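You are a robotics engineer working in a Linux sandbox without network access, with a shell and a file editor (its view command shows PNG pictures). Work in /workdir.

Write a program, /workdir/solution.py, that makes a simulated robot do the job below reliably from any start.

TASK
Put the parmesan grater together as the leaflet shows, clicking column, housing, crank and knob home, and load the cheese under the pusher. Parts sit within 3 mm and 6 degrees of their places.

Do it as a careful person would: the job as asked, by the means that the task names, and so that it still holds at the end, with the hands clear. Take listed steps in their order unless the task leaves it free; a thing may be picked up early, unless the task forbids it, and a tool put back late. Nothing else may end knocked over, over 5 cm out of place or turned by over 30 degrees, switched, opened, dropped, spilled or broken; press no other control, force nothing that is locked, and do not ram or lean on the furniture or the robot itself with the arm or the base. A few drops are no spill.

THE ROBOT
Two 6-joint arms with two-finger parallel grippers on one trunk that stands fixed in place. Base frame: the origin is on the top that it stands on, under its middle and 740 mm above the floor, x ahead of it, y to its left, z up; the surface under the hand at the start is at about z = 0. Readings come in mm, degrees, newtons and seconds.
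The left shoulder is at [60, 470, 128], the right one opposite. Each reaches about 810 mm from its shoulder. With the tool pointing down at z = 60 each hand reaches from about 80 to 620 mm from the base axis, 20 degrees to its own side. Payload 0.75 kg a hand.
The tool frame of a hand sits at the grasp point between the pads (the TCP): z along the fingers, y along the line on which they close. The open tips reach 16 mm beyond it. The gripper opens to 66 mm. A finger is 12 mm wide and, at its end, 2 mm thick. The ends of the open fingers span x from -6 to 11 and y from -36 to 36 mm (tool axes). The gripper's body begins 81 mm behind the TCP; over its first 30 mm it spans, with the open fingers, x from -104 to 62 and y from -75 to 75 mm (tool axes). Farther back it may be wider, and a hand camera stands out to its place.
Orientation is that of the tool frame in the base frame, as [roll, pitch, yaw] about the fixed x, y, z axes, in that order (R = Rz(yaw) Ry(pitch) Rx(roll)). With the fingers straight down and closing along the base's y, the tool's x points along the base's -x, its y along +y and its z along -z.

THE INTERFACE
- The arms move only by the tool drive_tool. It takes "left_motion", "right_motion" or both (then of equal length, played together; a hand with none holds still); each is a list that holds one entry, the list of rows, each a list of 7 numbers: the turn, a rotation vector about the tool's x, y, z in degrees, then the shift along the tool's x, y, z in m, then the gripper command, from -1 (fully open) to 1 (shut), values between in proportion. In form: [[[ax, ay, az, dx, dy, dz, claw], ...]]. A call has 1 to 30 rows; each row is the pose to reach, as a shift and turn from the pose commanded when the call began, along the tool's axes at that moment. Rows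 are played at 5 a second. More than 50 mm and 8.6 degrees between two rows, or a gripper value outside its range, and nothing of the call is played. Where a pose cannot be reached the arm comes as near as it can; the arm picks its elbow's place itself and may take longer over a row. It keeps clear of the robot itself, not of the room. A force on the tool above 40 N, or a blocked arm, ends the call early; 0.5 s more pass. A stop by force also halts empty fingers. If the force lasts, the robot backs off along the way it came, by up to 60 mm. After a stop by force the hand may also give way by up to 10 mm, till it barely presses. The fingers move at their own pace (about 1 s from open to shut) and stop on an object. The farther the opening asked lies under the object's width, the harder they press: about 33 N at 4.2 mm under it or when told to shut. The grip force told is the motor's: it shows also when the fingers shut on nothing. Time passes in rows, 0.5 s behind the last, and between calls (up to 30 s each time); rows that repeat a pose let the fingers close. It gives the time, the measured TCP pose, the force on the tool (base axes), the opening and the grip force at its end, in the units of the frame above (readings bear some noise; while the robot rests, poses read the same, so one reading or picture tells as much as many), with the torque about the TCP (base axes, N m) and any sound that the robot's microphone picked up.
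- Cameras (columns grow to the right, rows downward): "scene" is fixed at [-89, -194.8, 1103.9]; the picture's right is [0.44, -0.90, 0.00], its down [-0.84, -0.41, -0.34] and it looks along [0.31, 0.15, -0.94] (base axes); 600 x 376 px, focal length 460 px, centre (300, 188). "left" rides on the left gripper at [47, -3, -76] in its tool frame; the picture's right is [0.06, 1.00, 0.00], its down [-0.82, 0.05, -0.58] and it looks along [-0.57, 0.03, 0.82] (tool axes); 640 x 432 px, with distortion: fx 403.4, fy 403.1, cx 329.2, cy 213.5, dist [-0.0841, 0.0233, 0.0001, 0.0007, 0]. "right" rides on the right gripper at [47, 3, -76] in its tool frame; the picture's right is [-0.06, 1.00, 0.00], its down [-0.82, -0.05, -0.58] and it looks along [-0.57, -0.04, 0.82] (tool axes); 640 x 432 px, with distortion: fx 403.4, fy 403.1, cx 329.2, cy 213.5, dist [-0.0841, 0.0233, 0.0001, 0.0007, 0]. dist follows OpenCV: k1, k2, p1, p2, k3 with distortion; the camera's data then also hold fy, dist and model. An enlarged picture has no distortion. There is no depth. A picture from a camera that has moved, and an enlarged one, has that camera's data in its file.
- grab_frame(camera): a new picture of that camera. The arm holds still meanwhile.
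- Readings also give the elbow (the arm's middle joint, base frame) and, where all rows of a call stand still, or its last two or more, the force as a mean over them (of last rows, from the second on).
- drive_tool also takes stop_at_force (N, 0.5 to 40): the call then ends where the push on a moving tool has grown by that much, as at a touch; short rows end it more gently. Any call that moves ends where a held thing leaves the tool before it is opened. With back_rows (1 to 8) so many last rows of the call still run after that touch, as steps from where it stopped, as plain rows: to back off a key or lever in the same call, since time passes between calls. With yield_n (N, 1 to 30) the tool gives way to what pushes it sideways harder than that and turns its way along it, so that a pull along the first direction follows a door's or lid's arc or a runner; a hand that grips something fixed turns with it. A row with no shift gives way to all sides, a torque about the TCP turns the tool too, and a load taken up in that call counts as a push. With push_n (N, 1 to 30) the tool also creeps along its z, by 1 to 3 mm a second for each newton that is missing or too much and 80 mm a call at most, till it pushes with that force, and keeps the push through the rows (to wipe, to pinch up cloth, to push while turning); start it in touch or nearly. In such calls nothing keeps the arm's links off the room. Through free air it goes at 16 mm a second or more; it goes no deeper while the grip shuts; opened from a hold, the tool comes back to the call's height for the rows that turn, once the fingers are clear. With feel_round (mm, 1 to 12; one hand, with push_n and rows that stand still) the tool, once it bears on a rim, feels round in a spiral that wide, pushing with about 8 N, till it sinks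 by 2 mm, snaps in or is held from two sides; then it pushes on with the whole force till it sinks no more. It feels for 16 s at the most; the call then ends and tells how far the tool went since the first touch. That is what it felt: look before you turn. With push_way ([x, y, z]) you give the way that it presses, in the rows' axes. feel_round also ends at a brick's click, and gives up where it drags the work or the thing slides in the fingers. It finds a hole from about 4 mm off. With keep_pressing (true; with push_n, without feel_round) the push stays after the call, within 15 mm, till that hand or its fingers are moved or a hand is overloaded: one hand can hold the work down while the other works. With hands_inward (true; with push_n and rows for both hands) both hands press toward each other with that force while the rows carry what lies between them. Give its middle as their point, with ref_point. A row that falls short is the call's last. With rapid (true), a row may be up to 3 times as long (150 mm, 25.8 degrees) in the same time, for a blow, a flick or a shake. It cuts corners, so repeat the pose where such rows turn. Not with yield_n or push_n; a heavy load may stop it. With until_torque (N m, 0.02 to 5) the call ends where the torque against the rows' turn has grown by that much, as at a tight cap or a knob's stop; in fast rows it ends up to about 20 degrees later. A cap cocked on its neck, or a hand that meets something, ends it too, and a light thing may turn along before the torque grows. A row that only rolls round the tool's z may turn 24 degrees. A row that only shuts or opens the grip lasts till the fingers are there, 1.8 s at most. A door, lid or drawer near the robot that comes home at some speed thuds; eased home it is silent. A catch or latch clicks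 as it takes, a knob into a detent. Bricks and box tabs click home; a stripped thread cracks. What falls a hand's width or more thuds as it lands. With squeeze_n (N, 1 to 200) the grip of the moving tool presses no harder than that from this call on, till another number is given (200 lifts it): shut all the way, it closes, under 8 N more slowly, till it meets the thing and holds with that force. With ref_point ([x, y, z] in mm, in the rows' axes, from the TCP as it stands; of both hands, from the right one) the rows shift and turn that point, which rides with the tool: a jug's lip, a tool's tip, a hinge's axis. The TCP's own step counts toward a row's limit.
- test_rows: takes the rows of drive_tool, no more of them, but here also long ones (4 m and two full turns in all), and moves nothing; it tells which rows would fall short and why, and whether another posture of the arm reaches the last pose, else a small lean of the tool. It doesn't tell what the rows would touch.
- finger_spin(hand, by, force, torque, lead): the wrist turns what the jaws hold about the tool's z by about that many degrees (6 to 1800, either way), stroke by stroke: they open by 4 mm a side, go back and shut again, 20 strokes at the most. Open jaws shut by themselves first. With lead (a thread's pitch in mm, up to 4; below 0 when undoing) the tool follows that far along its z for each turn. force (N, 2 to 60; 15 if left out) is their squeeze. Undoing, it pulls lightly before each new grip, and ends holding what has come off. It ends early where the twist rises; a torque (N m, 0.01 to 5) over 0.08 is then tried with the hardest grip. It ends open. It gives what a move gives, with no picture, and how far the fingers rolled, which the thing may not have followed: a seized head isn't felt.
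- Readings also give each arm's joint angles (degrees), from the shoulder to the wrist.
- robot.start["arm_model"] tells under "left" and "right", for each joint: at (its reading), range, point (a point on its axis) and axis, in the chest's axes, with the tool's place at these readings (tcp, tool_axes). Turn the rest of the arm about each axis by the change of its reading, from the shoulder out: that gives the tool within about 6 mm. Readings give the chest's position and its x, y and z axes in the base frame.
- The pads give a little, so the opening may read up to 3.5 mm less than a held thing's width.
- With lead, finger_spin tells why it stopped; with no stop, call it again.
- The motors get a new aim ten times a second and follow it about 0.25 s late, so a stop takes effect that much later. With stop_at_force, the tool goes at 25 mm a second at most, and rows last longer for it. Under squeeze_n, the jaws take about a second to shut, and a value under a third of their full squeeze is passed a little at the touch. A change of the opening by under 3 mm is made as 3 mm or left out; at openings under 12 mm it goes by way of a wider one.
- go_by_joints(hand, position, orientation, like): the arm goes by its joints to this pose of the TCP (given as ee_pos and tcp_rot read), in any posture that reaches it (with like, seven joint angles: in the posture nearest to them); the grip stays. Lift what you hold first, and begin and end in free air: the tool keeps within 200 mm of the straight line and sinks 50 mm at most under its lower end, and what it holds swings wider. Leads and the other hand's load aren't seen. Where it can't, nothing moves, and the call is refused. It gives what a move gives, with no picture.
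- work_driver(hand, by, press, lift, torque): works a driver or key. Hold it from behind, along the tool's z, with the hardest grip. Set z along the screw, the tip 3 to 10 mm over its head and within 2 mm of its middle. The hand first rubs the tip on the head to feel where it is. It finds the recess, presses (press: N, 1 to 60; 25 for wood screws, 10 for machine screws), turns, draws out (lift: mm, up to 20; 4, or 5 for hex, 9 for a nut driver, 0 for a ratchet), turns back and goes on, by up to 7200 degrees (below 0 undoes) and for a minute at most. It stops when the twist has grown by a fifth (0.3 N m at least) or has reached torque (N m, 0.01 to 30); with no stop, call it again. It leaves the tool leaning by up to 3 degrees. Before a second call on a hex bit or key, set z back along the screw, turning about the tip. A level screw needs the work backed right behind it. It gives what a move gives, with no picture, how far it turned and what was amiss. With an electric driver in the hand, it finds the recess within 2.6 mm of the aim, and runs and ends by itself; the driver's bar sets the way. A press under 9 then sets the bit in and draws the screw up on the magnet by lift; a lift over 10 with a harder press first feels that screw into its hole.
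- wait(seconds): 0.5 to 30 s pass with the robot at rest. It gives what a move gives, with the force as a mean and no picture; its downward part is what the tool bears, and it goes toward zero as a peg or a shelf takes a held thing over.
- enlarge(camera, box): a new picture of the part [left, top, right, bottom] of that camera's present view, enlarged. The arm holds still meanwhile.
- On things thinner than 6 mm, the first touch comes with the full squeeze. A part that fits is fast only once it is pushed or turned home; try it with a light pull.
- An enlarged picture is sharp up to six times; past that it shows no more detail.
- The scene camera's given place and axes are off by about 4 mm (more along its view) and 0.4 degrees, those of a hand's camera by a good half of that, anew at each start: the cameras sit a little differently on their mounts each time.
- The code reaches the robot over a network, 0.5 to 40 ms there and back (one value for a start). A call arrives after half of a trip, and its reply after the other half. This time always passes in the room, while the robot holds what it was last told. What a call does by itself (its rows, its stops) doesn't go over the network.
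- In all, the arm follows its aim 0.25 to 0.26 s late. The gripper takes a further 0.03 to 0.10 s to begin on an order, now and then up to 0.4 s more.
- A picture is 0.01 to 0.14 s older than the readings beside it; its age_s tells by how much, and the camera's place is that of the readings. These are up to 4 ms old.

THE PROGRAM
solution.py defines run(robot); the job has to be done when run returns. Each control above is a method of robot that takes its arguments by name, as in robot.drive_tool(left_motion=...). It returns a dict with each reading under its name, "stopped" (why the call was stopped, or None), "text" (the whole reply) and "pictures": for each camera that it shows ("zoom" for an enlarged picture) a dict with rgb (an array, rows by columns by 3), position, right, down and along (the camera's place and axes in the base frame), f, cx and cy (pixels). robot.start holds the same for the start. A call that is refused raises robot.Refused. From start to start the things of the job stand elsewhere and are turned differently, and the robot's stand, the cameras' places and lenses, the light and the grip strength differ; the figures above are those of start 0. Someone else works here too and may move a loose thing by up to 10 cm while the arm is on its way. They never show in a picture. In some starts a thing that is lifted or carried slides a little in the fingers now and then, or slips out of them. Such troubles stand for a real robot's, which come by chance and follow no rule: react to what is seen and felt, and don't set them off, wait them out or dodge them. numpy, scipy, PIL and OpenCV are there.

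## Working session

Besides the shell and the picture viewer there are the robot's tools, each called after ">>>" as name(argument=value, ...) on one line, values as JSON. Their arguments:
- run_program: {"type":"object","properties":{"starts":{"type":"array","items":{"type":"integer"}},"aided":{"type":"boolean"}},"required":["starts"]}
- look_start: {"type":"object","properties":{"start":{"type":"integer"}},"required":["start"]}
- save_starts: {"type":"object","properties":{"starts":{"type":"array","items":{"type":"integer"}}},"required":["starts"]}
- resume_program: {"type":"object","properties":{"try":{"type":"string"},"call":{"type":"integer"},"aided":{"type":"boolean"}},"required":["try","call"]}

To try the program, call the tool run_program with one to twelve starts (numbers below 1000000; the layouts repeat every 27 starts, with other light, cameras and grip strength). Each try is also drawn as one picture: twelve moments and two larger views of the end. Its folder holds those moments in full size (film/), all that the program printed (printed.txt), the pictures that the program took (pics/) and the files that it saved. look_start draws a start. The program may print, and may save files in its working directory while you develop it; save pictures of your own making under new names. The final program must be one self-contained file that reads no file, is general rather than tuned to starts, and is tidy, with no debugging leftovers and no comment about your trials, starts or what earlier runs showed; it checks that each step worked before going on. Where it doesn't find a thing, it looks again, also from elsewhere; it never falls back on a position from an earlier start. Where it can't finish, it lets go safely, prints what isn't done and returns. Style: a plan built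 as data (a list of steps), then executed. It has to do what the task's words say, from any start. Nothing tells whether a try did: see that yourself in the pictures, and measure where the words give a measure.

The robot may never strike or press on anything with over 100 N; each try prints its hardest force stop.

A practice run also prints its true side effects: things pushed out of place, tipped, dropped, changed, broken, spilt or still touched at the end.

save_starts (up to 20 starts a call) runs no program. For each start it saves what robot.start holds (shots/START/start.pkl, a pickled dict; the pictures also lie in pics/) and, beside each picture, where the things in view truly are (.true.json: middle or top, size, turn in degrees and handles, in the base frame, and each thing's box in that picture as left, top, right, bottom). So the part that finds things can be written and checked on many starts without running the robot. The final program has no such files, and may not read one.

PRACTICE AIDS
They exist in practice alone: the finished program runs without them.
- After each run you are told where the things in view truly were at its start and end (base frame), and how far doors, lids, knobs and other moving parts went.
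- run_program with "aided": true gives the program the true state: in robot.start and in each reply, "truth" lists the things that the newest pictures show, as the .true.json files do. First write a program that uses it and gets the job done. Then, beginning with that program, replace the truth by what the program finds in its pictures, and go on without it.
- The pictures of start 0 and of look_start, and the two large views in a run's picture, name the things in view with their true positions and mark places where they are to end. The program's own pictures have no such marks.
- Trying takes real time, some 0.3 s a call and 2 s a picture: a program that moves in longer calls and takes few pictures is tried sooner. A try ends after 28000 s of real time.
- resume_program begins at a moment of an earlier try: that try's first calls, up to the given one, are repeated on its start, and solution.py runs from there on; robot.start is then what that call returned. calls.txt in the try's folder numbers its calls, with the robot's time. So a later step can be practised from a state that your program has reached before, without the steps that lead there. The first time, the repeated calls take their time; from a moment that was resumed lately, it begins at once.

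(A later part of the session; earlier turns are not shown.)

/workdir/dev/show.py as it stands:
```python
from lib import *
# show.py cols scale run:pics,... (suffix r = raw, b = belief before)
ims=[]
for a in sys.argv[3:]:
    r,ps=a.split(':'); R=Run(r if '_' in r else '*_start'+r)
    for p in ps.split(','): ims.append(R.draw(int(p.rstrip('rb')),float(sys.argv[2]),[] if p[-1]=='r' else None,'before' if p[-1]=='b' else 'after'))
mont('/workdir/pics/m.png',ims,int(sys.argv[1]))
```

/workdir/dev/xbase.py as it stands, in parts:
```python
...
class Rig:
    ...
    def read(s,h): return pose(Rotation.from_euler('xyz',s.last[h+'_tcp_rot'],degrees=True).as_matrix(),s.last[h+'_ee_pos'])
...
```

View /workdir/pics/m.png

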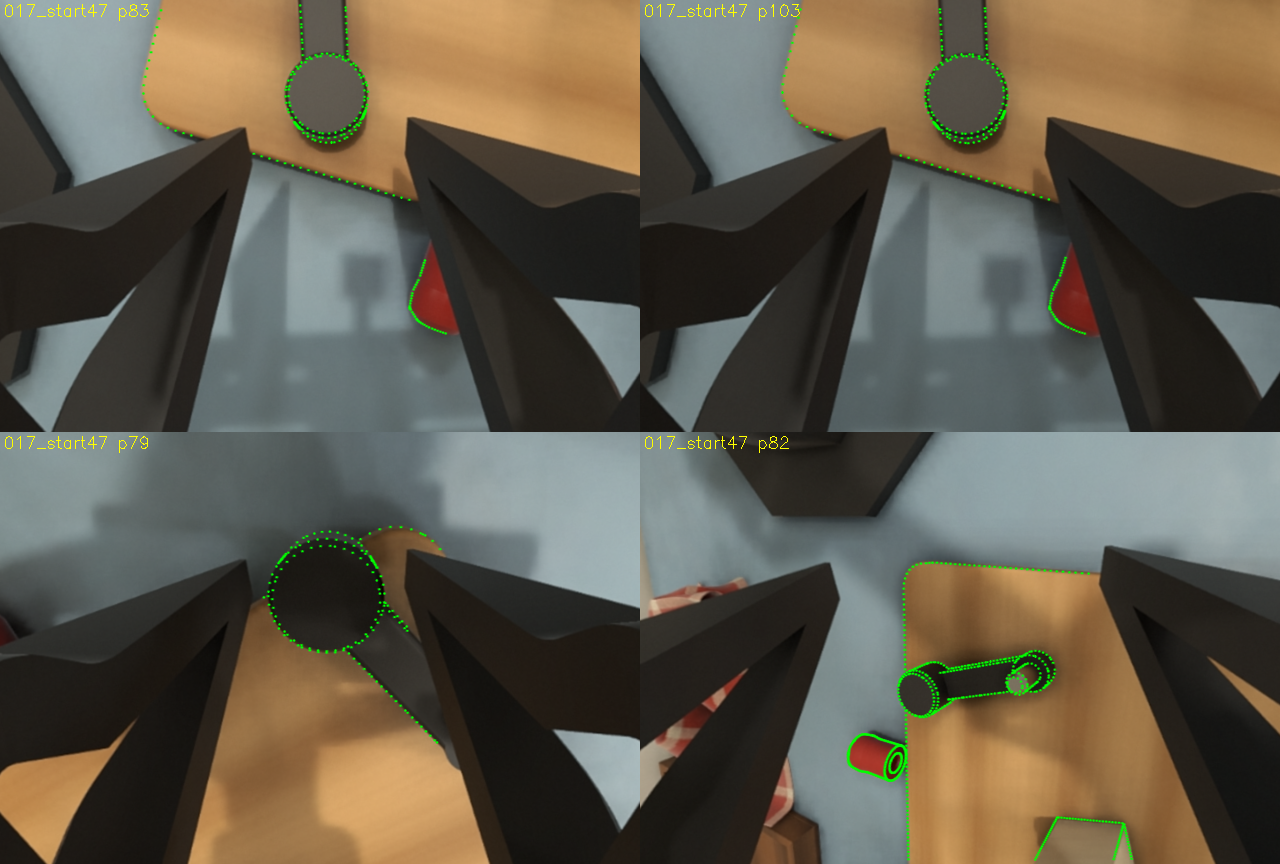

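```bash
cd /workdir; sed -n '/STEP crank/,/STEP knob/p' runs/017_start37/trace.txt | grep -E "feed|inserted|fit|grip|hold|TEXT|HELD" | cut -c1-170 | sed -n 1,110p
```

```text
252 p78 393s hold crank right 5.55 [ 0.83  0.09 -0.56] None
254 p79 401s MISHAP the crank is no longer where it was confirm assemble>fetch>take>grip>confirm
265 p83 423s hold crank None inf  None
265 p83 423s regrip crank right 6.43 [ 110. -115.    0.] up [-0.  0.  1.]
272 p86 433s grip crank right opening 24.3 26 [ 79.  18. 108.   1.  57. 120.]
274 p87 435s track p87 right crank True HELD [0.85 0.81 0.76] slip [-0.1   0.16 -0.34] [-0.23  0.24 -0.2 ] [ 1.78 -1.96  0.5 ]
277 p87 440s feed right 22.73 F 0.0 [ 0.46 -0.49 -0.02  0.05] []
278 p87 441s feed right 17.49 F 0.0 [ 0.31  0.26 -0.02  0.04] []
279 p87 442s feed right 13.26 F 0.0 [-0.06  0.2  -0.08  0.08] []
280 p87 443s feed right 7.5 F 0.0 [ 0.09  1.13  0.56 -0.01] []
281 p87 444s feed right 3.07 F 0.0 [-0.32 -0.48 -0.06  0.07] []
282 p87 445s feed right 2.88 F 0.0 [-0.42 -0.59 -0.15  0.04] []
283 p87 446s feed right 2.79 F 3.0 [-0.54 -0.7  -0.34 -0.19] [-0.65  0.83 15.29]
290 p89 457s hold crank right 4.07 [ 0.61  0.35 -0.71] None
301 p92 481s grip crank right opening 24.5 26 [104.  12. 134. -70.  49. -49.]
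303 p93 483s track p93 right crank True HELD [0.91 0.85 0.8 ] slip [0.7  0.14 0.31] [ 0.3   0.24 -0.12] [ 2.16 -2.32  0.38]
303 p93 483s fit crank 2.28 pad [ 0.17  0.15 13.88] z [ 0.7  -0.   -0.71] y [-0. -1.  0.]
307 p94 498s track p94 right crank True HELD [0.82 0.77 0.72] slip [-0.32 -0.   -0.41] [-0.18 -2.43 -0.07] [ 1.15 -1.01  0.83]
315 p98 508s grip drum left opening 52.7 53 [ 40.  13. 103.  49.  58. -97.]
316 p99 508s track p99 right crank True HELD [0.84 0.79 0.74] slip [-0.07  0.01 -0.01] [-0.02  0.16 -0.1 ] [ 1.93 -1.7   0.69]
319 p100 511s track p100 right crank True HELD [0.75 0.7  0.68] slip [ 0.08  0.02 -0.07] [0.07 0.32 0.03] [ 1.73 -1.95  1.01]
322 p101 514s track p101 right crank True HELD [0.76 0.71 0.69] slip [ 0.11 -0.02 -0.19] [ 0.13 -0.18  0.23] [ 1.35 -1.29  0.99]
327 p101 518s feed right 7.7 F 0.0 [ 1.89  0.55  0.1  -0.33] [] -0.09 0.0 []
328 p101 519s feed right 3.66 F 0.0 [ 0.58 -0.12  0.02 -0.25] [] -0.06 0.0 []
329 p101 520s feed right 0.14 F 0.0 [ 0.36 -0.41 -0.06 -0.08] [] -0.06 0.0 []
330 p101 521s feed right 11.34 F 0.0 [-0.67 -0.58 -0.05  0.2 ] [] -0.13 0.0 []
331 p101 522s feed right 10.84 F 0.0 [-0.81 -0.39 -0.04  0.49] [] -0.45 0.0 []
332 p101 524s feed right 9.82 F 3.0 [-0.92 -0.19  0.15  0.51] [ -9.71 -18.17   1.53] -1.41 0.0 [4.07 3.48 5.26]
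333 p101 525s feed right 9.04 F 6.0 [-0.63 -0.39  0.08  0.53] [ -8.45 -19.62   3.52] -1.96 3.0 [3.42 7.96 6.88]
334 p101 526s feed right 8.5 F 9.0 [-0.81 -0.43  0.03  0.69] [-11.85 -25.92   2.15] -2.23 6.0 [ 5.01 11.41  6.57]
335 p101 528s feed right 8.23 F 12.0 [-1.   -0.21  0.09  0.7 ] [-10.45 -25.57   3.09] -2.32 9.0 [ 2.12 14.3   4.99]
336 p101 529s feed right 7.15 F 15.0 [-1.15 -0.01  0.36  0.52] [-11.32 -26.74   3.23] -2.29 12.0 [ 3.46 16.42  5.06]
337 p101 530s feed right 6.79 F 18.0 [-1.25 -0.15  0.21  0.55] [-11.56 -28.29   1.93] -2.16 15.0 [ 3.47 19.08  3.12]
338 p101 531s feed right 5.27 F 21.0 [-1.3  -0.31  0.06  0.33] [-11.96 -29.87   1.62] -2.16 15 [ 3.31 19.76  3.21]
339 p101 533s feed right 5.04 F 21.0 [-1.28 -0.36 -0.    0.32] [-15.36 -34.96   1.56] -2.17 15 [ 3.81 19.51  3.22]
340 p101 534s inserted crank [ 1.5  -4.98  0.49] 0.14 False
341 p101 535s feed right 25.09 F 0.0 [-0.67  0.79  0.22 -0.13] []
342 p101 536s feed right 19.69 F 0.0 [-0.55 -0.48  0.05 -0.04] []
343 p101 537s feed right 13.83 F 0.0 [-0.57 -0.32 -0.02 -0.15] []
344 p101 538s feed right 7.5 F 0.0 [ 0.71 -0.18 -0.07 -0.07] []
345 p101 539s feed right 1.5 F 0.0 [ 0.    0.72 -0.06 -0.11] []
346 p101 540s feed right -0.5 F 0.0 [ 0.4   0.44 -0.07 -0.09] []
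352 p102 552s track p102 right crank True HELD [0.81 0.78 0.72] slip [ 1.62 -0.02 -1.98] [-0.23 -0.18 -0.16] [1.58 0.19 0.79]
360 p106 562s grip drum left opening 52.7 53 [ 39.  12. 103.  49.  58. -98.]
361 p106 563s feed left 0.64 F 0.0 [ 0.12 -0.07 -0.23 -0.03] []
362 p107 563s track p107 right crank True HELD [0.82 0.77 0.71] slip [ 0.38  0.02 -0.49] [0.16 0.17 0.22] [ 1.22 -2.16  0.53]
364 p108 565s track p108 right crank True HELD [0.81 0.75 0.7 ] slip [ 0.24  0.01 -0.23] [ 0.06  0.27 -0.01] [ 1.12 -1.63  0.78]
367 p109 568s track p109 right crank True HELD [0.8  0.73 0.69] slip [ 0.   -0.03 -0.07] [ 0.13 -0.27  0.23] [ 1.48 -1.75  0.92]
369 p109 570s feed right 9.33 F 0.0 [ 0.6  -0.66 -0.17 -0.08] [] 0.0 0.0 []
370 p109 570s feed right 6.43 F 0.0 [-0.63  0.36 -0.09  0.03] [] 0.01 0.0 []
371 p109 572s feed right 2.96 F 0.0 [ 0.53 -0.27 -0.12 -0.04] [] 0.07 0.0 []
372 p109 572s feed right -0.88 F 0.0 [-0.2  -0.34 -0.03  0.06] [] 0.07 0.0 []
373 p109 573s feed right 11.06 F 0.0 [-0.38 -0.18  0.16  0.4 ] [] -0.22 0.0 []
374 p109 574s feed right 10.75 F 0.0 [-0.57 -0.17  0.2   0.57] [] -0.56 0.0 []
375 p109 576s feed right 9.46 F 3.0 [-0.43 -0.34  0.06  0.47] [ -8.08 -16.54   0.96] -1.94 0.0 [-5.25 10.3   2.85]
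376 p109 577s feed right 9.05 F 3.0 [-0.47 -0.32  0.02  0.57] [ -9.15 -20.13   1.63] -2.19 3.0 [-2.83 12.44  3.77]
377 p109 578s feed right 8.96 F 6.0 [-0.53 -0.37 -0.1   0.65] [ -9.08 -21.97   1.3 ] -2.35 6.0 [ 0.79 13.3   6.8 ]
378 p109 580s feed right 8.53 F 9.0 [-0.54 -0.21  0.09  0.57] [-10.62 -23.56   3.58] -2.35 9.0 [-0.88 17.16  4.39]
379 p109 581s feed right 8.54 F 12.0 [-0.55 -0.24  0.05  0.57] [-10.67 -26.8    3.68] -2.39 12.0 [ 1.28 18.26  4.08]
380 p109 582s feed right 8.47 F 15.0 [-0.56 -0.2   0.19  0.5 ] [-12.07 -29.28   3.51] -2.02 15.0 [ 2.35 19.58  3.85]
381 p109 584s feed right 8.34 F 18.0 [-0.56 -0.29  0.13  0.51] [-13.84 -32.07   1.6 ] -1.74 15 [ 1.16 21.11  2.94]
382 p109 585s feed right 8.25 F 21.0 [-0.57 -0.27  0.11  0.5 ] [-13.38 -32.23   3.14] -1.43 15 [ 1.97 21.16  2.52]
383 p109 586s inserted crank [ 0.7  -1.59  0.72] -0.88 False
384 p109 587s feed right 19.86 F 0.0 [-0.1  -0.53  0.54 -0.04] []
385 p109 588s feed right 13.41 F 0.0 [-1.15  0.21 -0.1  -0.05] []
386 p109 589s feed right 8.09 F 0.0 [ 0.26  0.4  -0.25 -0.09] []
387 p109 590s feed right 2.11 F 0.0 [-0.97 -0.66  0.03 -0.1 ] []
388 p109 591s feed right -0.79 F 0.0 [ 0.24  1.35 -0.13 -0.08] []
394 p110 603s track p110 right crank True HELD [0.82 0.76 0.73] slip [0.01 0.01 0.06] [-0.02 -0.39  0.23] [ 1.18 -0.52  0.7 ]
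402 p114 614s grip drum left opening 52.5 53 [ 39.  12. 103.  49.  58. -98.]
403 p114 615s feed left 0.97 F 0.0 [-0.08 -0.63  0.06 -0.21] []
404 p115 615s track p115 right crank True HELD [0.84 0.79 0.74] slip [ 0.02  0.01 -0.07] [-0.03  0.2  -0.06] [ 0.88 -0.89  0.13]
406 p116 617s track p116 right crank True HELD [0.77 0.71 0.68] slip [ 0.31  0.01 -0.23] [-0.03  0.39 -0.09] [ 0.64 -1.65  0.6 ]
409 p117 619s track p117 right crank True HELD [0.79 0.74 0.69] slip [ 0.03 -0.03 -0.18] [ 0.13 -0.32  0.17] [ 0.24 -0.62  0.58]
411 p117 621s feed right 9.82 F 0.0 [-0.52  0.94  0.13 -0.17] [] 0.0 0.0 []
412 p117 622s feed right 6.81 F 0.0 [-0.07  0.57 -0.01  0.35] [] 0.09 0.0 []
413 p117 623s feed right 2.94 F 0.0 [-0.11  0.31  0.28  0.21] [] 0.09 0.0 []
414 p117 624s feed right -0.5 F 0.0 [ 0.27 -0.33 -0.23 -0.21] [] 0.12 0.0 []
415 p117 625s feed right 11.79 F 0.0 [-0.31  0.16 -0.11  0.17] [] -0.43 0.0 []
416 p117 626s feed right 10.41 F 3.0 [-0.27  0.18 -0.25  0.35] [ -8.66 -16.77   1.78] -1.46 0.0 [-1.5   7.51  2.98]
417 p117 628s feed right 9.6 F 3.0 [-0.48  0.06 -0.2   0.44] [-10.08 -19.6    1.98] -2.28 3.0 [-1.83  9.56  2.97]
418 p117 629s feed right 9.59 F 6.0 [-0.48  0.09 -0.17  0.49] [-11.07 -22.01   2.97] -2.37 6.0 [ 2.57 10.28  4.02]
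419 p117 630s feed right 9.5 F 9.0 [-0.51  0.12 -0.15  0.53] [-10.93 -22.69   2.14] -2.41 9.0 [ 0.35 15.36  1.69]
420 p117 632s feed right 9.45 F 12.0 [-0.46  0.11 -0.06  0.49] [-12.26 -27.53   3.67] -2.29 12.0 [ 3.5  15.65  3.26]
421 p117 633s feed right 9.46 F 15.0 [-0.38  0.11 -0.05  0.5 ] [-13.46 -30.29   2.28] -2.2 15.0 [ 1.4  19.01  2.38]
422 p117 634s feed right 9.35 F 18.0 [-0.4   0.09 -0.24  0.57] [-14.07 -34.33   3.04] -2.1 15 [ 2.76 19.48  1.75]
423 p117 636s inserted crank [ 0.36 -0.5   0.97] -0.5 False
424 p117 637s feed right 20.33 F 0.0 [-0.33 -0.19 -0.07 -0.27] []
425 p117 638s feed right 12.85 F 0.0 [ 0.16 -0.42 -0.16  0.08] []
426 p117 638s feed right 6.57 F 0.0 [-0.37 -0.25  0.19  0.02] []
427 p117 640s feed right 1.22 F 0.0 [-0.2  -0.03  0.1   0.01] []
428 p117 640s feed right -0.53 F 0.0 [-0.41 -0.52  0.11  0.01] []
432 p117 647s MISHAP the crank does not go in fit assemble>fit
437 p117 662s feed right 20.34 F 0.0 [ 0.77 -0.13  0.29 -0.1 ] []
438 p117 663s feed right 15.47 F 0.0 [-0.65  0.47 -0.03  0.18] []
439 p117 664s feed right 11.11 F 0.0 [-0.49 -0.24 -0.06  0.2 ] []
440 p117 665s feed right 6.19 F 0.0 [-0.1   0.49  0.03  0.17] []
441 p117 666s feed right 2.77 F 0.0 [ 0.49 -0.42 -0.23 -0.03] []
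442 p117 667s feed right 1.41 F 0.0 [ 0.15 -0.79 -0.25  0.05] []
443 p117 668s feed right 0.47 F 0.0 [ 0.35 -0.76 -0.08  0.09] []
456 p120 698s hold crank right 4.17 [ 0.6   0.37 -0.71] None
465 p123 715s grip crank right opening 24.7 26 [104.  12. 135. -70.  49. -49.]
466 p123 715s TEXT stopped in row 6 (right hand): the held thing left the tool; the commanded pose is now the measured one
482 p127 747s hold crank right 4.52 [ 0.6   0.37 -0.71] None
491 p130 766s grip crank right opening 24.7 26 [106.  12. 135. -69.  50. -48.]
493 p131 768s track p131 right crank True HELD [0.92 0.87 0.82] slip [ 0.63  0.23 -0.01] [-0.09  0.12  0.39] [ 0.56 -2.45  0.53]
493 p131 768s fit crank 2.5 pad [ 0.24  0.23 14.09] z [ 0.7   0.01 -0.71] y [ 0.01 -1.   -0.  ]
497 p132 779s track p132 right crank True HELD [0.81 0.76 0.7 ] slip [-0.19 -0.02 -0.43] [ 0.05 -1.62 -0.22] [ 1.09 -0.3   1.11]
507 p136 791s grip drum left opening 52.2 53 [ 39.  12. 104.  49.  57. -98.]
508 p136 792s feed left 1.74 F 0.0 [-0.51 -0.29 -0.02  0.07] []
```

```bash
cd /workdir; sed -n '/STEP cheese/,/grip cheese/p' runs/017_start49/trace.txt | grep -v "base True"| cut -c1-170; rm -f pics/m.png; python dev/show.py 2 1 017_start49:153,154,155,156
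```

```text
528 p144 822s STEP cheese
546 p152 858s find cheese 0.55 [145, 146, 147, 148, 149, 150, 151, 152] [418. 410.  24.] up [ 0.27  0.96 -0.09] [ 6.08 -2.63 -4.35]
550 p154 866s find cheese 0.46 [153, 154] [415. 413.  26.] up [-0.02 -0.01  1.  ] [ 3.39 -0.15 -2.57]
552 p155 870s find cheese 0.47 [153, 154, 155] [415. 413.  26.] up [-0.01 -0.02  1.  ] [ 3.12  0.11 -2.32]
554 p156 875s find cheese 0.38 [153, 154, 155, 156] [415. 413.  26.] up [-0.01 -0.02  1.  ] [ 3.16  0.1  -2.31]
571 p164 904s find cheese 0.0 [157, 158, 159, 160, 161, 162, 163, 164]
571 p164 904s MISHAP the cheese is not to be found locate assemble>fetch>locate
577 p166 920s track p166 left hopper True [0.8  0.96 0.99] [-0.62 -0.02  0.55]
577 p166 920s track p166 left bowl True [0.69 0.66 1.  ] [ 0.43 -0.38  0.7 ]
577 p166 920s track p166 left drum True [0.72 0.57 0.98] [-1.04 -0.41  0.08]
577 p166 920s track p166 left housing True [0.8  0.43 0.77] [-0.89 -0.51  0.5 ]
577 p166 920s vote cheese -1.0
593 p174 942s find cheese 0.46 [166, 167, 168, 169, 170, 171, 172, 173, 174] [415. 413.  24.] up [-0.05 -0.   -1.  ] [ 3.08 -0.17 -4.46]
597 p176 951s find cheese 0.57 [175, 176] [415. 413.  26.] up [ 1.   -0.02  0.02] [ 3.08  0.4  -2.29]
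597 p176 951s hold cheese left 2.15 [-0.2  -0.14 -0.97] None
599 p177 956s track p177 left cheese True [0.93 1.   0.72] [ 2.64 -0.03 -1.57]
600 p177 957s settle left [ 0.48  0.14  1.42 -0.48 -0.36  0.11] lag [ 0.   -0.03  0.13  0.19 -0.19 -0.17]
601 p178 957s track p178 left cheese True [0.87 1.   0.75] [ 2.58 -0.09 -1.46]
603 p178 959s settle left [-0.2   0.01 -0.02  0.02  0.07 -0.08] lag [-0.06  0.05  0.19  0.05 -0.31 -0.05]
604 p179 959s track p179 left cheese True [0.73 1.   0.77] [ 2.83  0.29 -1.59]
604 p179 959s settle left [-1.23  0.52 -0.24 -0.12 -0.86 -0.1 ] lag [-0.06  0.05  0.19  0.05 -0.31 -0.05]
605 p179 963s grip cheese left opening 30.2 31 [  4.  17. 105.   8.  71.  28.]
```

View /workdir/pics/m.png

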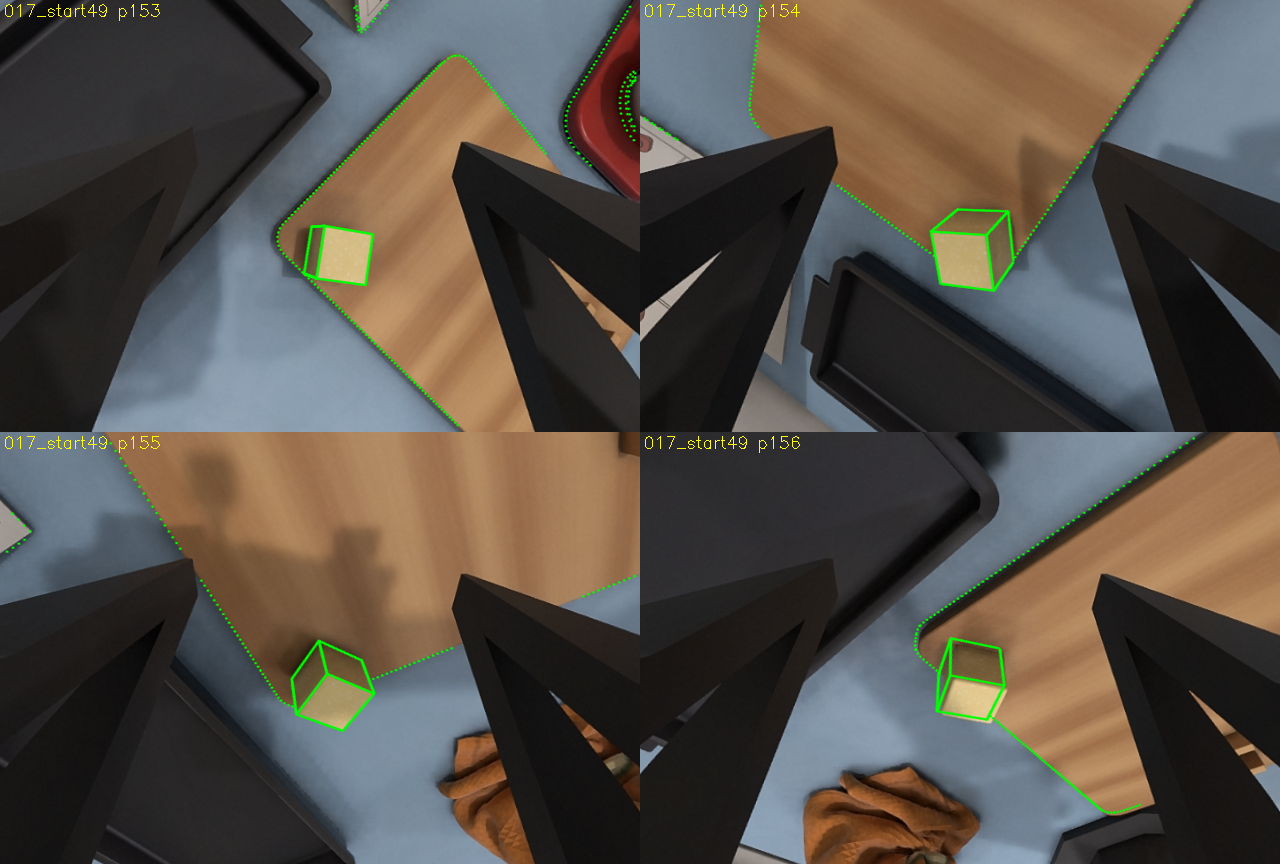

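```bash
cd /workdir; for p in crank knob column housing; do echo == $p; for r in runs/01[567]_*; do grep -B2 "inserted $p" $r/trace.txt | grep -v -e TEXT -e '^--' | awk -v r=${r#runs/} '/feed/{l=$0} /inserted/{sub(/.*feed/,"",l); print r,l,$NF}'; done; done | cut -c1-170
```

```text
== crank
015_start12  right 9.76 F 21.0 [ 1.07 -0.81  0.21 -0.01] [-12.56 -24.55   4.21] -0.97 0.0 [-1.87 15.17  4.17] True
015_start2  right 10.01 F 24.0 [-1.28 -0.8  -0.22  0.24] [ -7.6  -28.35  -0.3 ] -0.45 12.0 [-2.74 20.91  2.39] True
015_start8  right 10.93 F 21.0 [ 0.08 -1.74 -0.09 -0.09] [-10.73 -24.72   2.25] -0.68 0.0 [-2.64 17.57  6.03] True
016_start1  right 8.63 F 24.0 [-0.66 -1.74 -0.3   0.37] [ -6.08 -34.23   4.38] -1.75 15 [ 1.88 20.91 -0.34] False
016_start1  right 9.69 F 15.0 [ 0.23  0.1  -0.15 -0.13] [ -9.16 -26.34   4.93] -0.97 3.0 [-5.53 22.55  3.  ] True
016_start13  right 9.07 F 6.0 [ 0.89 -0.2   0.05 -0.17] [-10.54 -20.12   3.71] -1.45 6.0 [-1.77 13.78  4.23] True
016_start14  right 7.8 F 9.0 [-0.49 -0.67 -0.14  0.36] [-12.15 -35.92   7.15] -2.69 12.0 [ 5.94 10.23 -1.35] False
016_start14  right 9.72 F 6.0 [ 0.83 -0.03 -0.03  0.23] [-11.91 -26.74   6.4 ] -1.79 3.0 [-3.19 17.87  6.81] True
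016_start18  right 9.93 F 15.0 [-1.17 -0.07  0.    0.12] [-10.76 -23.28   2.03] -2.27 9.0 [-2.06 18.77  2.23] True
016_start3  right 7.06 F 27.0 [-0.03 -1.34 -0.07 -0.06] [ -9.74 -34.95   3.79] -0.95 15 [-2.46 23.44  0.51] False
016_start3  right 9.2 F 18.0 [ 0.31 -0.03 -0.07 -0.07] [ -9.87 -28.17   5.34] -1.03 6.0 [-6.35 20.67  3.21] True
016_start5  right 8.58 F 33.0 [-0.55 -2.47 -0.41  0.05] [  1.1  -26.51  -4.54] 1.41 15.0 [-10.72  30.2   -9.05] True
016_start7  right 8.14 F 30.0 [-0.66 -0.82  0.07  0.1 ] [ -3.47 -25.92   2.58] 0.94 12.0 [-3.55 22.46  1.4 ] True
017_start28  right 7.74 F 15.0 [-0.38 -1.86 -0.48  0.13] [ -8.66 -25.96   1.62] -1.49 6.0 [-1.92 20.22  4.33] True
017_start37  right 5.04 F 21.0 [-1.28 -0.36 -0.    0.32] [-15.36 -34.96   1.56] -2.17 15 [ 3.81 19.51  3.22] False
017_start37  right 8.25 F 21.0 [-0.57 -0.27  0.11  0.5 ] [-13.38 -32.23   3.14] -1.43 15 [ 1.97 21.16  2.52] False
017_start37  right 9.35 F 18.0 [-0.4   0.09 -0.24  0.57] [-14.07 -34.33   3.04] -2.1 15 [ 2.76 19.48  1.75] False
017_start37  right 5.0 F 18.0 [-1.61 -0.46 -0.05  0.74] [-14.13 -33.19   0.23] -1.76 15 [ 3.91 19.17  3.12] False
017_start37  right 8.96 F 12.0 [0.36 0.94 0.49 0.35] [-15.   -32.11   5.15] -2.69 12.0 [ 3.52 19.48  4.68] False
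017_start37  right 9.85 F 15.0 [-0.59 -0.27  0.03  0.33] [-11.04 -26.49   1.17] -1.56 9.0 [-0.82 20.76  1.98] True
017_start40  right 7.1 F 6.0 [ 0.08 -0.96 -0.16 -0.03] [-10.38 -24.91   6.04] -2.04 3.0 [-3.54 14.69  3.46] True
017_start42  right 7.68 F 27.0 [-0.73 -1.26  0.06  0.18] [ -2.52 -28.4    1.65] -0.54 6.0 [-7.36 19.28  3.65] True
017_start48  right 8.95 F 21.0 [-0.13 -1.01 -0.04 -0.06] [ -3.92 -26.52   1.68] -1.33 9.0 [-3.71 19.11  6.03] True
017_start49  right 8.7 F 21.0 [ 0.33 -0.39  0.    0.17] [ -4.   -26.58   0.71] -1.25 9.0 [-6.11 23.15  2.24] True
017_start50  right 7.39 F 15.0 [-0.49 -0.71 -0.14  0.07] [ -6.34 -25.74   2.37] -1.46 12.0 [-2.3  20.74  1.78] True
017_start53  right 8.64 F 21.0 [ 0.79 -0.39  0.   -0.31] [ -7.62 -24.81   3.08] -1.1 6.0 [-2.04 19.29  3.37] True
017_start73  right 3.88 F 24.0 [-0.12 -2.2  -0.2   0.2 ] [ -9.57 -34.68   2.62] -0.42 15 [-2.76 20.4  -5.59] False
017_start73  right 7.72 F 18.0 [ 0.83 -0.66  0.03 -0.16] [-10.13 -35.76   5.66] -0.95 12.0 [-2.93 23.76  5.16] True
== knob
015_start12  right 9.81 F 18.0 [-1.57  1.66  0.26  0.05] [ -8.01 -19.62   1.24] 0.14 0.0 [-6.03 19.32  4.66] True
015_start2  right 10.02 F 18.0 [-0.82  0.26 -0.04  0.05] [ -5.79 -17.74   0.48] 0.38 0.0 [-4.68 16.83  4.37] True
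015_start8  right 8.74 F 15.0 [-2.09 -0.59 -0.33  0.34] [-12.18 -19.71   0.63] -0.27 0.0 [-6.25 18.61  3.95] True
016_start14  right 9.42 F 9.0 [-1.69 -0.15 -0.    0.32] [ -7.18 -22.01   5.3 ] -0.67 0.0 [-3.03 15.13  5.75] True
016_start18  right 10.47 F 15.0 [-0.67 -0.28 -0.58  0.12] [ -4.89 -18.89  -4.46] -0.43 0.0 [-3.86 15.17  3.65] True
016_start3  right 9.19 F 18.0 [-0.97 -1.03 -0.19  0.34] [-10.17 -25.58   1.62] 0.19 0.0 [-6.46 18.91  4.62] True
016_start5  right 11.67 F 21.0 [-0.17 -1.17 -0.09  0.04] [  6.01 -16.31  -5.74] 0.33 0.0 [-5.97 19.    9.1 ] True
016_start7  right 9.22 F 15.0 [-1.25  0.3   0.04  0.23] [ -4.53 -19.6    2.39] -0.41 0.0 [-2.15 13.43  6.39] True
017_start28  right 8.34 F 15.0 [-1.09 -1.37 -0.54 -0.03] [ -5.02 -20.34   5.97] -0.48 0.0 [ 0.24 10.25  3.59] True
017_start37  right 9.42 F 12.0 [-2.26  0.2  -0.15  0.73] [-10.26 -22.5    0.63] -0.16 0.0 [ 0.73  3.96 -1.49] True
017_start40  right 7.35 F 15.0 [-1.89 -0.17  0.    0.16] [ -7.13 -19.27   0.66] -0.29 0.0 [ 1.86  2.95 -0.38] True
017_start42  right 10.97 F 21.0 [-0.83 -1.06 -0.28 -0.08] [ -2.31 -19.72   1.4 ] -0.63 0.0 [-4.04 11.39  7.28] True
017_start48  right 10.17 F 18.0 [-0.37 -0.87 -0.17  0.44] [ -2.72 -20.92   1.45] -0.24 0.0 [0.72 5.77 7.8 ] True
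017_start49  right 9.85 F 15.0 [-0.88 -0.04  0.18  0.15] [ -7.39 -21.36   3.91] -0.29 0.0 [-7.06 14.07  3.03] True
017_start50  right 8.06 F 15.0 [-1.23 -1.02  0.09  0.  ] [ -5.6  -20.84   1.41] -0.44 0.0 [0.66 9.   2.58] True
017_start53  right 7.87 F 18.0 [-1.1   0.01  0.34  0.03] [ -7.16 -19.45   0.3 ] -0.28 0.0 [-5.29 17.8   3.03] True
017_start73  right 7.96 F 15.0 [-2.29 -1.52 -0.13  0.55] [ -1.41 -15.5   -5.51] -0.21 0.0 [0.59 8.51 0.08] True
== column
015_start12  right 11.26 F 12.0 [ 0.23 -0.02 -0.11 -0.08] [-1.98 -1.22 16.37] True
015_start2  right 11.74 F 15.0 [-0.01 -0.26 -0.42 -0.03] [-2.62 -0.76 19.1 ] True
015_start8  right 11.22 F 15.0 [-0.53 -1.07 -0.54  0.09] [-2.59 -0.36 20.15] True
016_start1  right 11.18 F 12.0 [0.38 0.2  0.04 0.07] [-1.7  -2.47 18.6 ] True
016_start13  right 11.33 F 12.0 [ 0.57 -0.33 -0.03 -0.39] [ 2.21  5.45 19.18] True
016_start14  right 10.81 F 15.0 [-1.23 -0.44 -0.08  0.17] [-1.91 -7.03 16.58] True
016_start18  right 10.8 F 15.0 [ 0.16  0.51  0.11 -0.19] [-4.2  -4.29 17.92] True
016_start23  right 10.8 F 15.0 [ 0.41  0.4   0.21 -0.14] [-1.59 -2.17 19.13] True
016_start3  right 11.26 F 15.0 [ 1.04  0.32  0.01 -0.46] [-1.41 -3.45 21.39] True
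016_start5  right 11.19 F 12.0 [ 0.05  0.92  0.33 -0.22] [-1.38 -5.1  17.22] True
016_start7  right 10.9 F 12.0 [ 0.1  -0.89 -0.4   0.05] [-3.25 -2.42 17.93] True
017_start28  right 11.35 F 12.0 [ 0.36 -0.5  -0.17 -0.21] [-2.55 -2.52 17.35] True
017_start31  right 10.86 F 15.0 [ 0.57  0.49  0.25 -0.36] [-1.93 -3.13 20.53] True
017_start37  right 11.35 F 15.0 [ 0.54 -1.38 -0.27 -0.2 ] [-1.68 -5.58 17.1 ] True
017_start40  right 10.77 F 12.0 [ 1.49 -0.41 -0.12 -0.42] [-0.18  1.07 16.31] True
017_start42  right 12.29 F 15.0 [0.07 0.32 0.06 0.1 ] [-4.8  -7.63 16.21] True
017_start43  right 12.01 F 15.0 [ 0.68 -0.76 -0.38 -0.14] [-2.02  1.03 20.28] True
017_start47  right 10.86 F 15.0 [ 1.21 -0.08  0.05 -0.52] [-1.89 -3.71 18.9 ] True
017_start48  right 12.09 F 12.0 [ 0.36 -0.16 -0.16 -0.07] [-2.3  -5.38 15.77] True
017_start49  left 11.07 F 12.0 [ 0.47 -0.   -0.34 -0.07] [-4.08  3.24 19.88] True
017_start50  right 11.35 F 15.0 [ 1.24 -0.29 -0.18 -0.34] [-0.59 -2.23 16.65] True
017_start53  right 11.0 F 12.0 [ 0.91  0.74 -0.27 -0.28] [-1.82  2.03 17.04] True
017_start73  right 11.67 F 15.0 [-0.23 -0.04  0.04 -0.03] [-0.71 -3.08 20.24] True
== housing
015_start12  right 10.75 F 21.0 [ 0.96 -0.67 -0.18 -0.18] [ 0.11  1.58 23.12] True
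015_start2  right 10.39 F 18.0 [ 1.1   0.02 -0.09 -0.5 ] [ 2.41  6.11 25.12] True
015_start8  right 10.62 F 21.0 [ 0.04 -0.33  0.05 -0.08] [-2.53 -5.33 20.2 ] True
016_start1  right 10.45 F 18.0 [ 0.04 -0.15 -0.08 -0.22] [-1.54 -4.61 20.57] True
016_start13  left 10.49 F 21.0 [ 0.13 -0.   -0.16  0.03] [-3.71 12.25 17.23] True
016_start14  right 11.16 F 21.0 [ 1.71 -0.44 -0.15 -0.32] [-1.4  -4.09 19.39] True
016_start18  right 10.34 F 18.0 [ 0.24 -0.48 -0.22 -0.12] [-1.31 -1.06 21.22] True
016_start3  right 10.32 F 18.0 [ 1.91  0.29 -0.01 -0.44] [-0.43 -2.9  19.58] True
016_start5  right 10.3 F 21.0 [ 1.01 -0.07 -0.19 -0.31] [ 1.74  5.27 26.44] True
016_start7  right 9.67 F 18.0 [ 0.38 -0.39 -0.19 -0.23] [ 1.7   2.97 24.23] True
017_start28  right 10.53 F 18.0 [ 0.95 -0.34 -0.08 -0.14] [-1.66 -4.23 20.9 ] True
017_start37  right 10.81 F 21.0 [ 1.    0.03 -0.12 -0.16] [-0.06 -2.05 22.36] True
017_start40  right 9.51 F 21.0 [-0.27 -0.13 -0.02 -0.05] [ 1.68  0.73 24.92] True
017_start42  right 10.46 F 21.0 [ 1.94  0.07  0.01 -0.68] [-3.11 -2.58 20.84] True
017_start43  right 10.18 F 18.0 [ 0.45 -0.9  -0.2  -0.13] [-1.02 -2.44 22.36] True
017_start47  right 10.6 F 18.0 [ 1.09  0.24 -0.05 -0.32] [ 0.56  2.31 21.46] True
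017_start48  right 10.43 F 21.0 [ 1.83 -0.58 -0.02 -0.4 ] [-0.52 -2.77 23.36] True
017_start49  left 10.61 F 21.0 [-1.6   1.05  0.14  0.34] [-1.24 -1.85 22.77] True
017_start50  left 9.74 F 12.0 [ 0.14 -0.88 -0.21 -0.03] [-1.75  3.56 16.94] True
017_start53  right 9.97 F 21.0 [ 0.93  0.18 -0.08 -0.32] [-0.93 -1.96 23.91] True
017_start73  right 10.19 F 21.0 [ 1.49 -0.23  0.12 -0.55] [-0.72 -3.43 22.52] True
```

```bash
cd /workdir; cat > dev/stat.py <<'EOF'
import re,glob,sys,numpy as np,collections
D=collections.defaultdict(list); F=collections.defaultdict(list)
for g in sys.argv[1:]:
  for r in sorted(glob.glob('/workdir/runs/'+g)):
    t=open(r+'/trace.txt').read()
    for p,n,ok,a in re.findall(r'track p(\d+) \w+ (\w+) (True|False) \[([^\]]*)\]',t):
        s,sh,ti=map(float,a.split())
        if s>.6 and sh>.25: D[n].append((ti,r[-11:].split('/')[-1]+':'+p))
    for n,s,v in re.findall(r'find (\w+) ([\d.]+) \[([\d, ]+)\]',t):
        F[n].append((float(s),v.count(',')+1,r.split('start')[-1]))
for n,d in D.items():
    d.sort(); print(n,len(d),np.percentile([x[0] for x in d],[0,1,5,25,50]).round(2),[x[1] for x in d[:4]])
for n,d in F.items():
    print(n,'survey',sorted((s,r) for s,k,r in d if k>4)[:6],'close',sorted((s,r) for s,k,r in d if k<=4 and s>0)[:8])
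EOF
mv dev/stat.py dev/tstat.py; python dev/tstat.py '01[567]_*'
```

```text
base 665 [0.74 0.84 0.89 0.96 0.98] ['016_start1:31', '016_start1:33', '017_start37:19', '016_start1:29']
cheese 112 [0.06 0.4  0.43 0.57 0.72] ['015_start2:133', '016_start5:116', '016_start5:117', '017_start50:130']
bowl 544 [0.48 0.69 0.76 0.87 0.97] ['016_start18:139', '015_start12:33', '017_start49:81', '017_start48:34']
pusher 164 [0.6  0.65 0.68 0.89 0.99] ['016_start13:182', '015_start12:107', '016_start13:130', '016_start13:117']
crank 242 [0.21 0.22 0.25 0.84 0.92] ['017_start47:83', '017_start47:83', '017_start47:108', '017_start47:108']
knob 213 [0.6  0.76 0.82 0.92 0.98] ['015_start8:104', '015_start8:105', '015_start8:103', '016_start7:103']
column 273 [0.81 0.82 0.94 0.98 0.99] ['016_start3:40', '017_start49:39', '016_start3:47', '016_start3:48']
housing 709 [0.39 0.54 0.74 0.88 0.95] ['015_start2:117', '016_start18:149', '015_start8:124', '017_start28:113']
hopper 327 [0.53 0.73 0.87 0.97 0.99] ['017_start28:143', '016_start18:178', '017_start48:143', '016_start7:132']
drum 431 [0.73 0.78 0.9  0.99 0.99] ['017_start48:69', '017_start28:69', '016_start18:87', '017_start40:82']
base survey [] close [(0.51, '28'), (0.51, '5'), (0.52, '13'), (0.54, '14'), (0.55, '42'), (0.55, '73'), (0.56, '37'), (0.57, '31')]
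bowl survey [(0.56, '43'), (0.57, '14'), (0.59, '48'), (0.6, '73'), (0.61, '28'), (0.61, '42')] close [(0.59, '42'), (0.62, '13'), (0.65, '48'), (0.65, '73'), (0.66, '14'), (0.66, '18'), (0.66, '50'), (0.67, '13')]
drum survey [(0.53, '14'), (0.55, '8'), (0.57, '13'), (0.57, '23'), (0.58, '5'), (0.59, '18')] close [(0.56, '2'), (0.56, '7'), (0.57, '8'), (0.59, '14'), (0.59, '5'), (0.6, '1'), (0.6, '13'), (0.62, '12')]
cheese survey [(0.0, '12'), (0.0, '12'), (0.0, '12'), (0.0, '12'), (0.0, '12'), (0.0, '12')] close [(0.03, '2'), (0.13, '12'), (0.26, '8'), (0.38, '49'), (0.39, '13'), (0.46, '49'), (0.47, '49'), (0.55, '37')]
leaflet survey [(0.35, '23'), (0.52, '14'), (0.54, '5'), (0.56, '12'), (0.56, '8'), (0.62, '18')] close []
housing survey [(0.51, '18'), (0.56, '7'), (0.64, '13'), (0.66, '40'), (0.66, '42'), (0.66, '50')] close [(0.66, '40'), (0.67, '23'), (0.68, '13'), (0.68, '23'), (0.7, '23'), (0.7, '50'), (0.7, '7'), (0.71, '13')]
hopper survey [(0.55, '5'), (0.61, '7'), (0.62, '50'), (0.64, '14'), (0.65, '3'), (0.65, '42')] close [(0.61, '73'), (0.62, '7'), (0.65, '50'), (0.68, '14'), (0.69, '3'), (0.69, '37'), (0.69, '42'), (0.69, '8')]
column survey [(0.61, '13'), (0.61, '40'), (0.62, '50'), (0.63, '1'), (0.63, '42'), (0.65, '43')] close [(0.46, '37'), (0.58, '37'), (0.61, '50'), (0.63, '48'), (0.64, '23'), (0.65, '47'), (0.66, '43'), (0.66, '5')]
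pusher survey [(0.62, '43'), (0.62, '53'), (0.63, '42'), (0.67, '37'), (0.67, '47'), (0.67, '48')] close [(0.58, '8'), (0.61, '73'), (0.63, '18'), (0.63, '50'), (0.66, '42'), (0.66, '53'), (0.67, '1'), (0.68, '5')]
crank survey [(0.53, '50'), (0.54, '14'), (0.54, '42'), (0.55, '7'), (0.56, '18'), (0.56, '48')] close [(0.35, '5'), (0.38, '37'), (0.49, '42'), (0.53, '42'), (0.53, '47'), (0.54, '42'), (0.55, '47'), (0.56, '47')]
knob survey [(0.3, '2'), (0.55, '7'), (0.61, '47'), (0.63, '14'), (0.66, '48'), (0.68, '5')] close [(0.62, '50'), (0.66, '1'), (0.66, '49'), (0.67, '18'), (0.68, '1'), (0.68, '48'), (0.68, '7'), (0.69, '1')]
```

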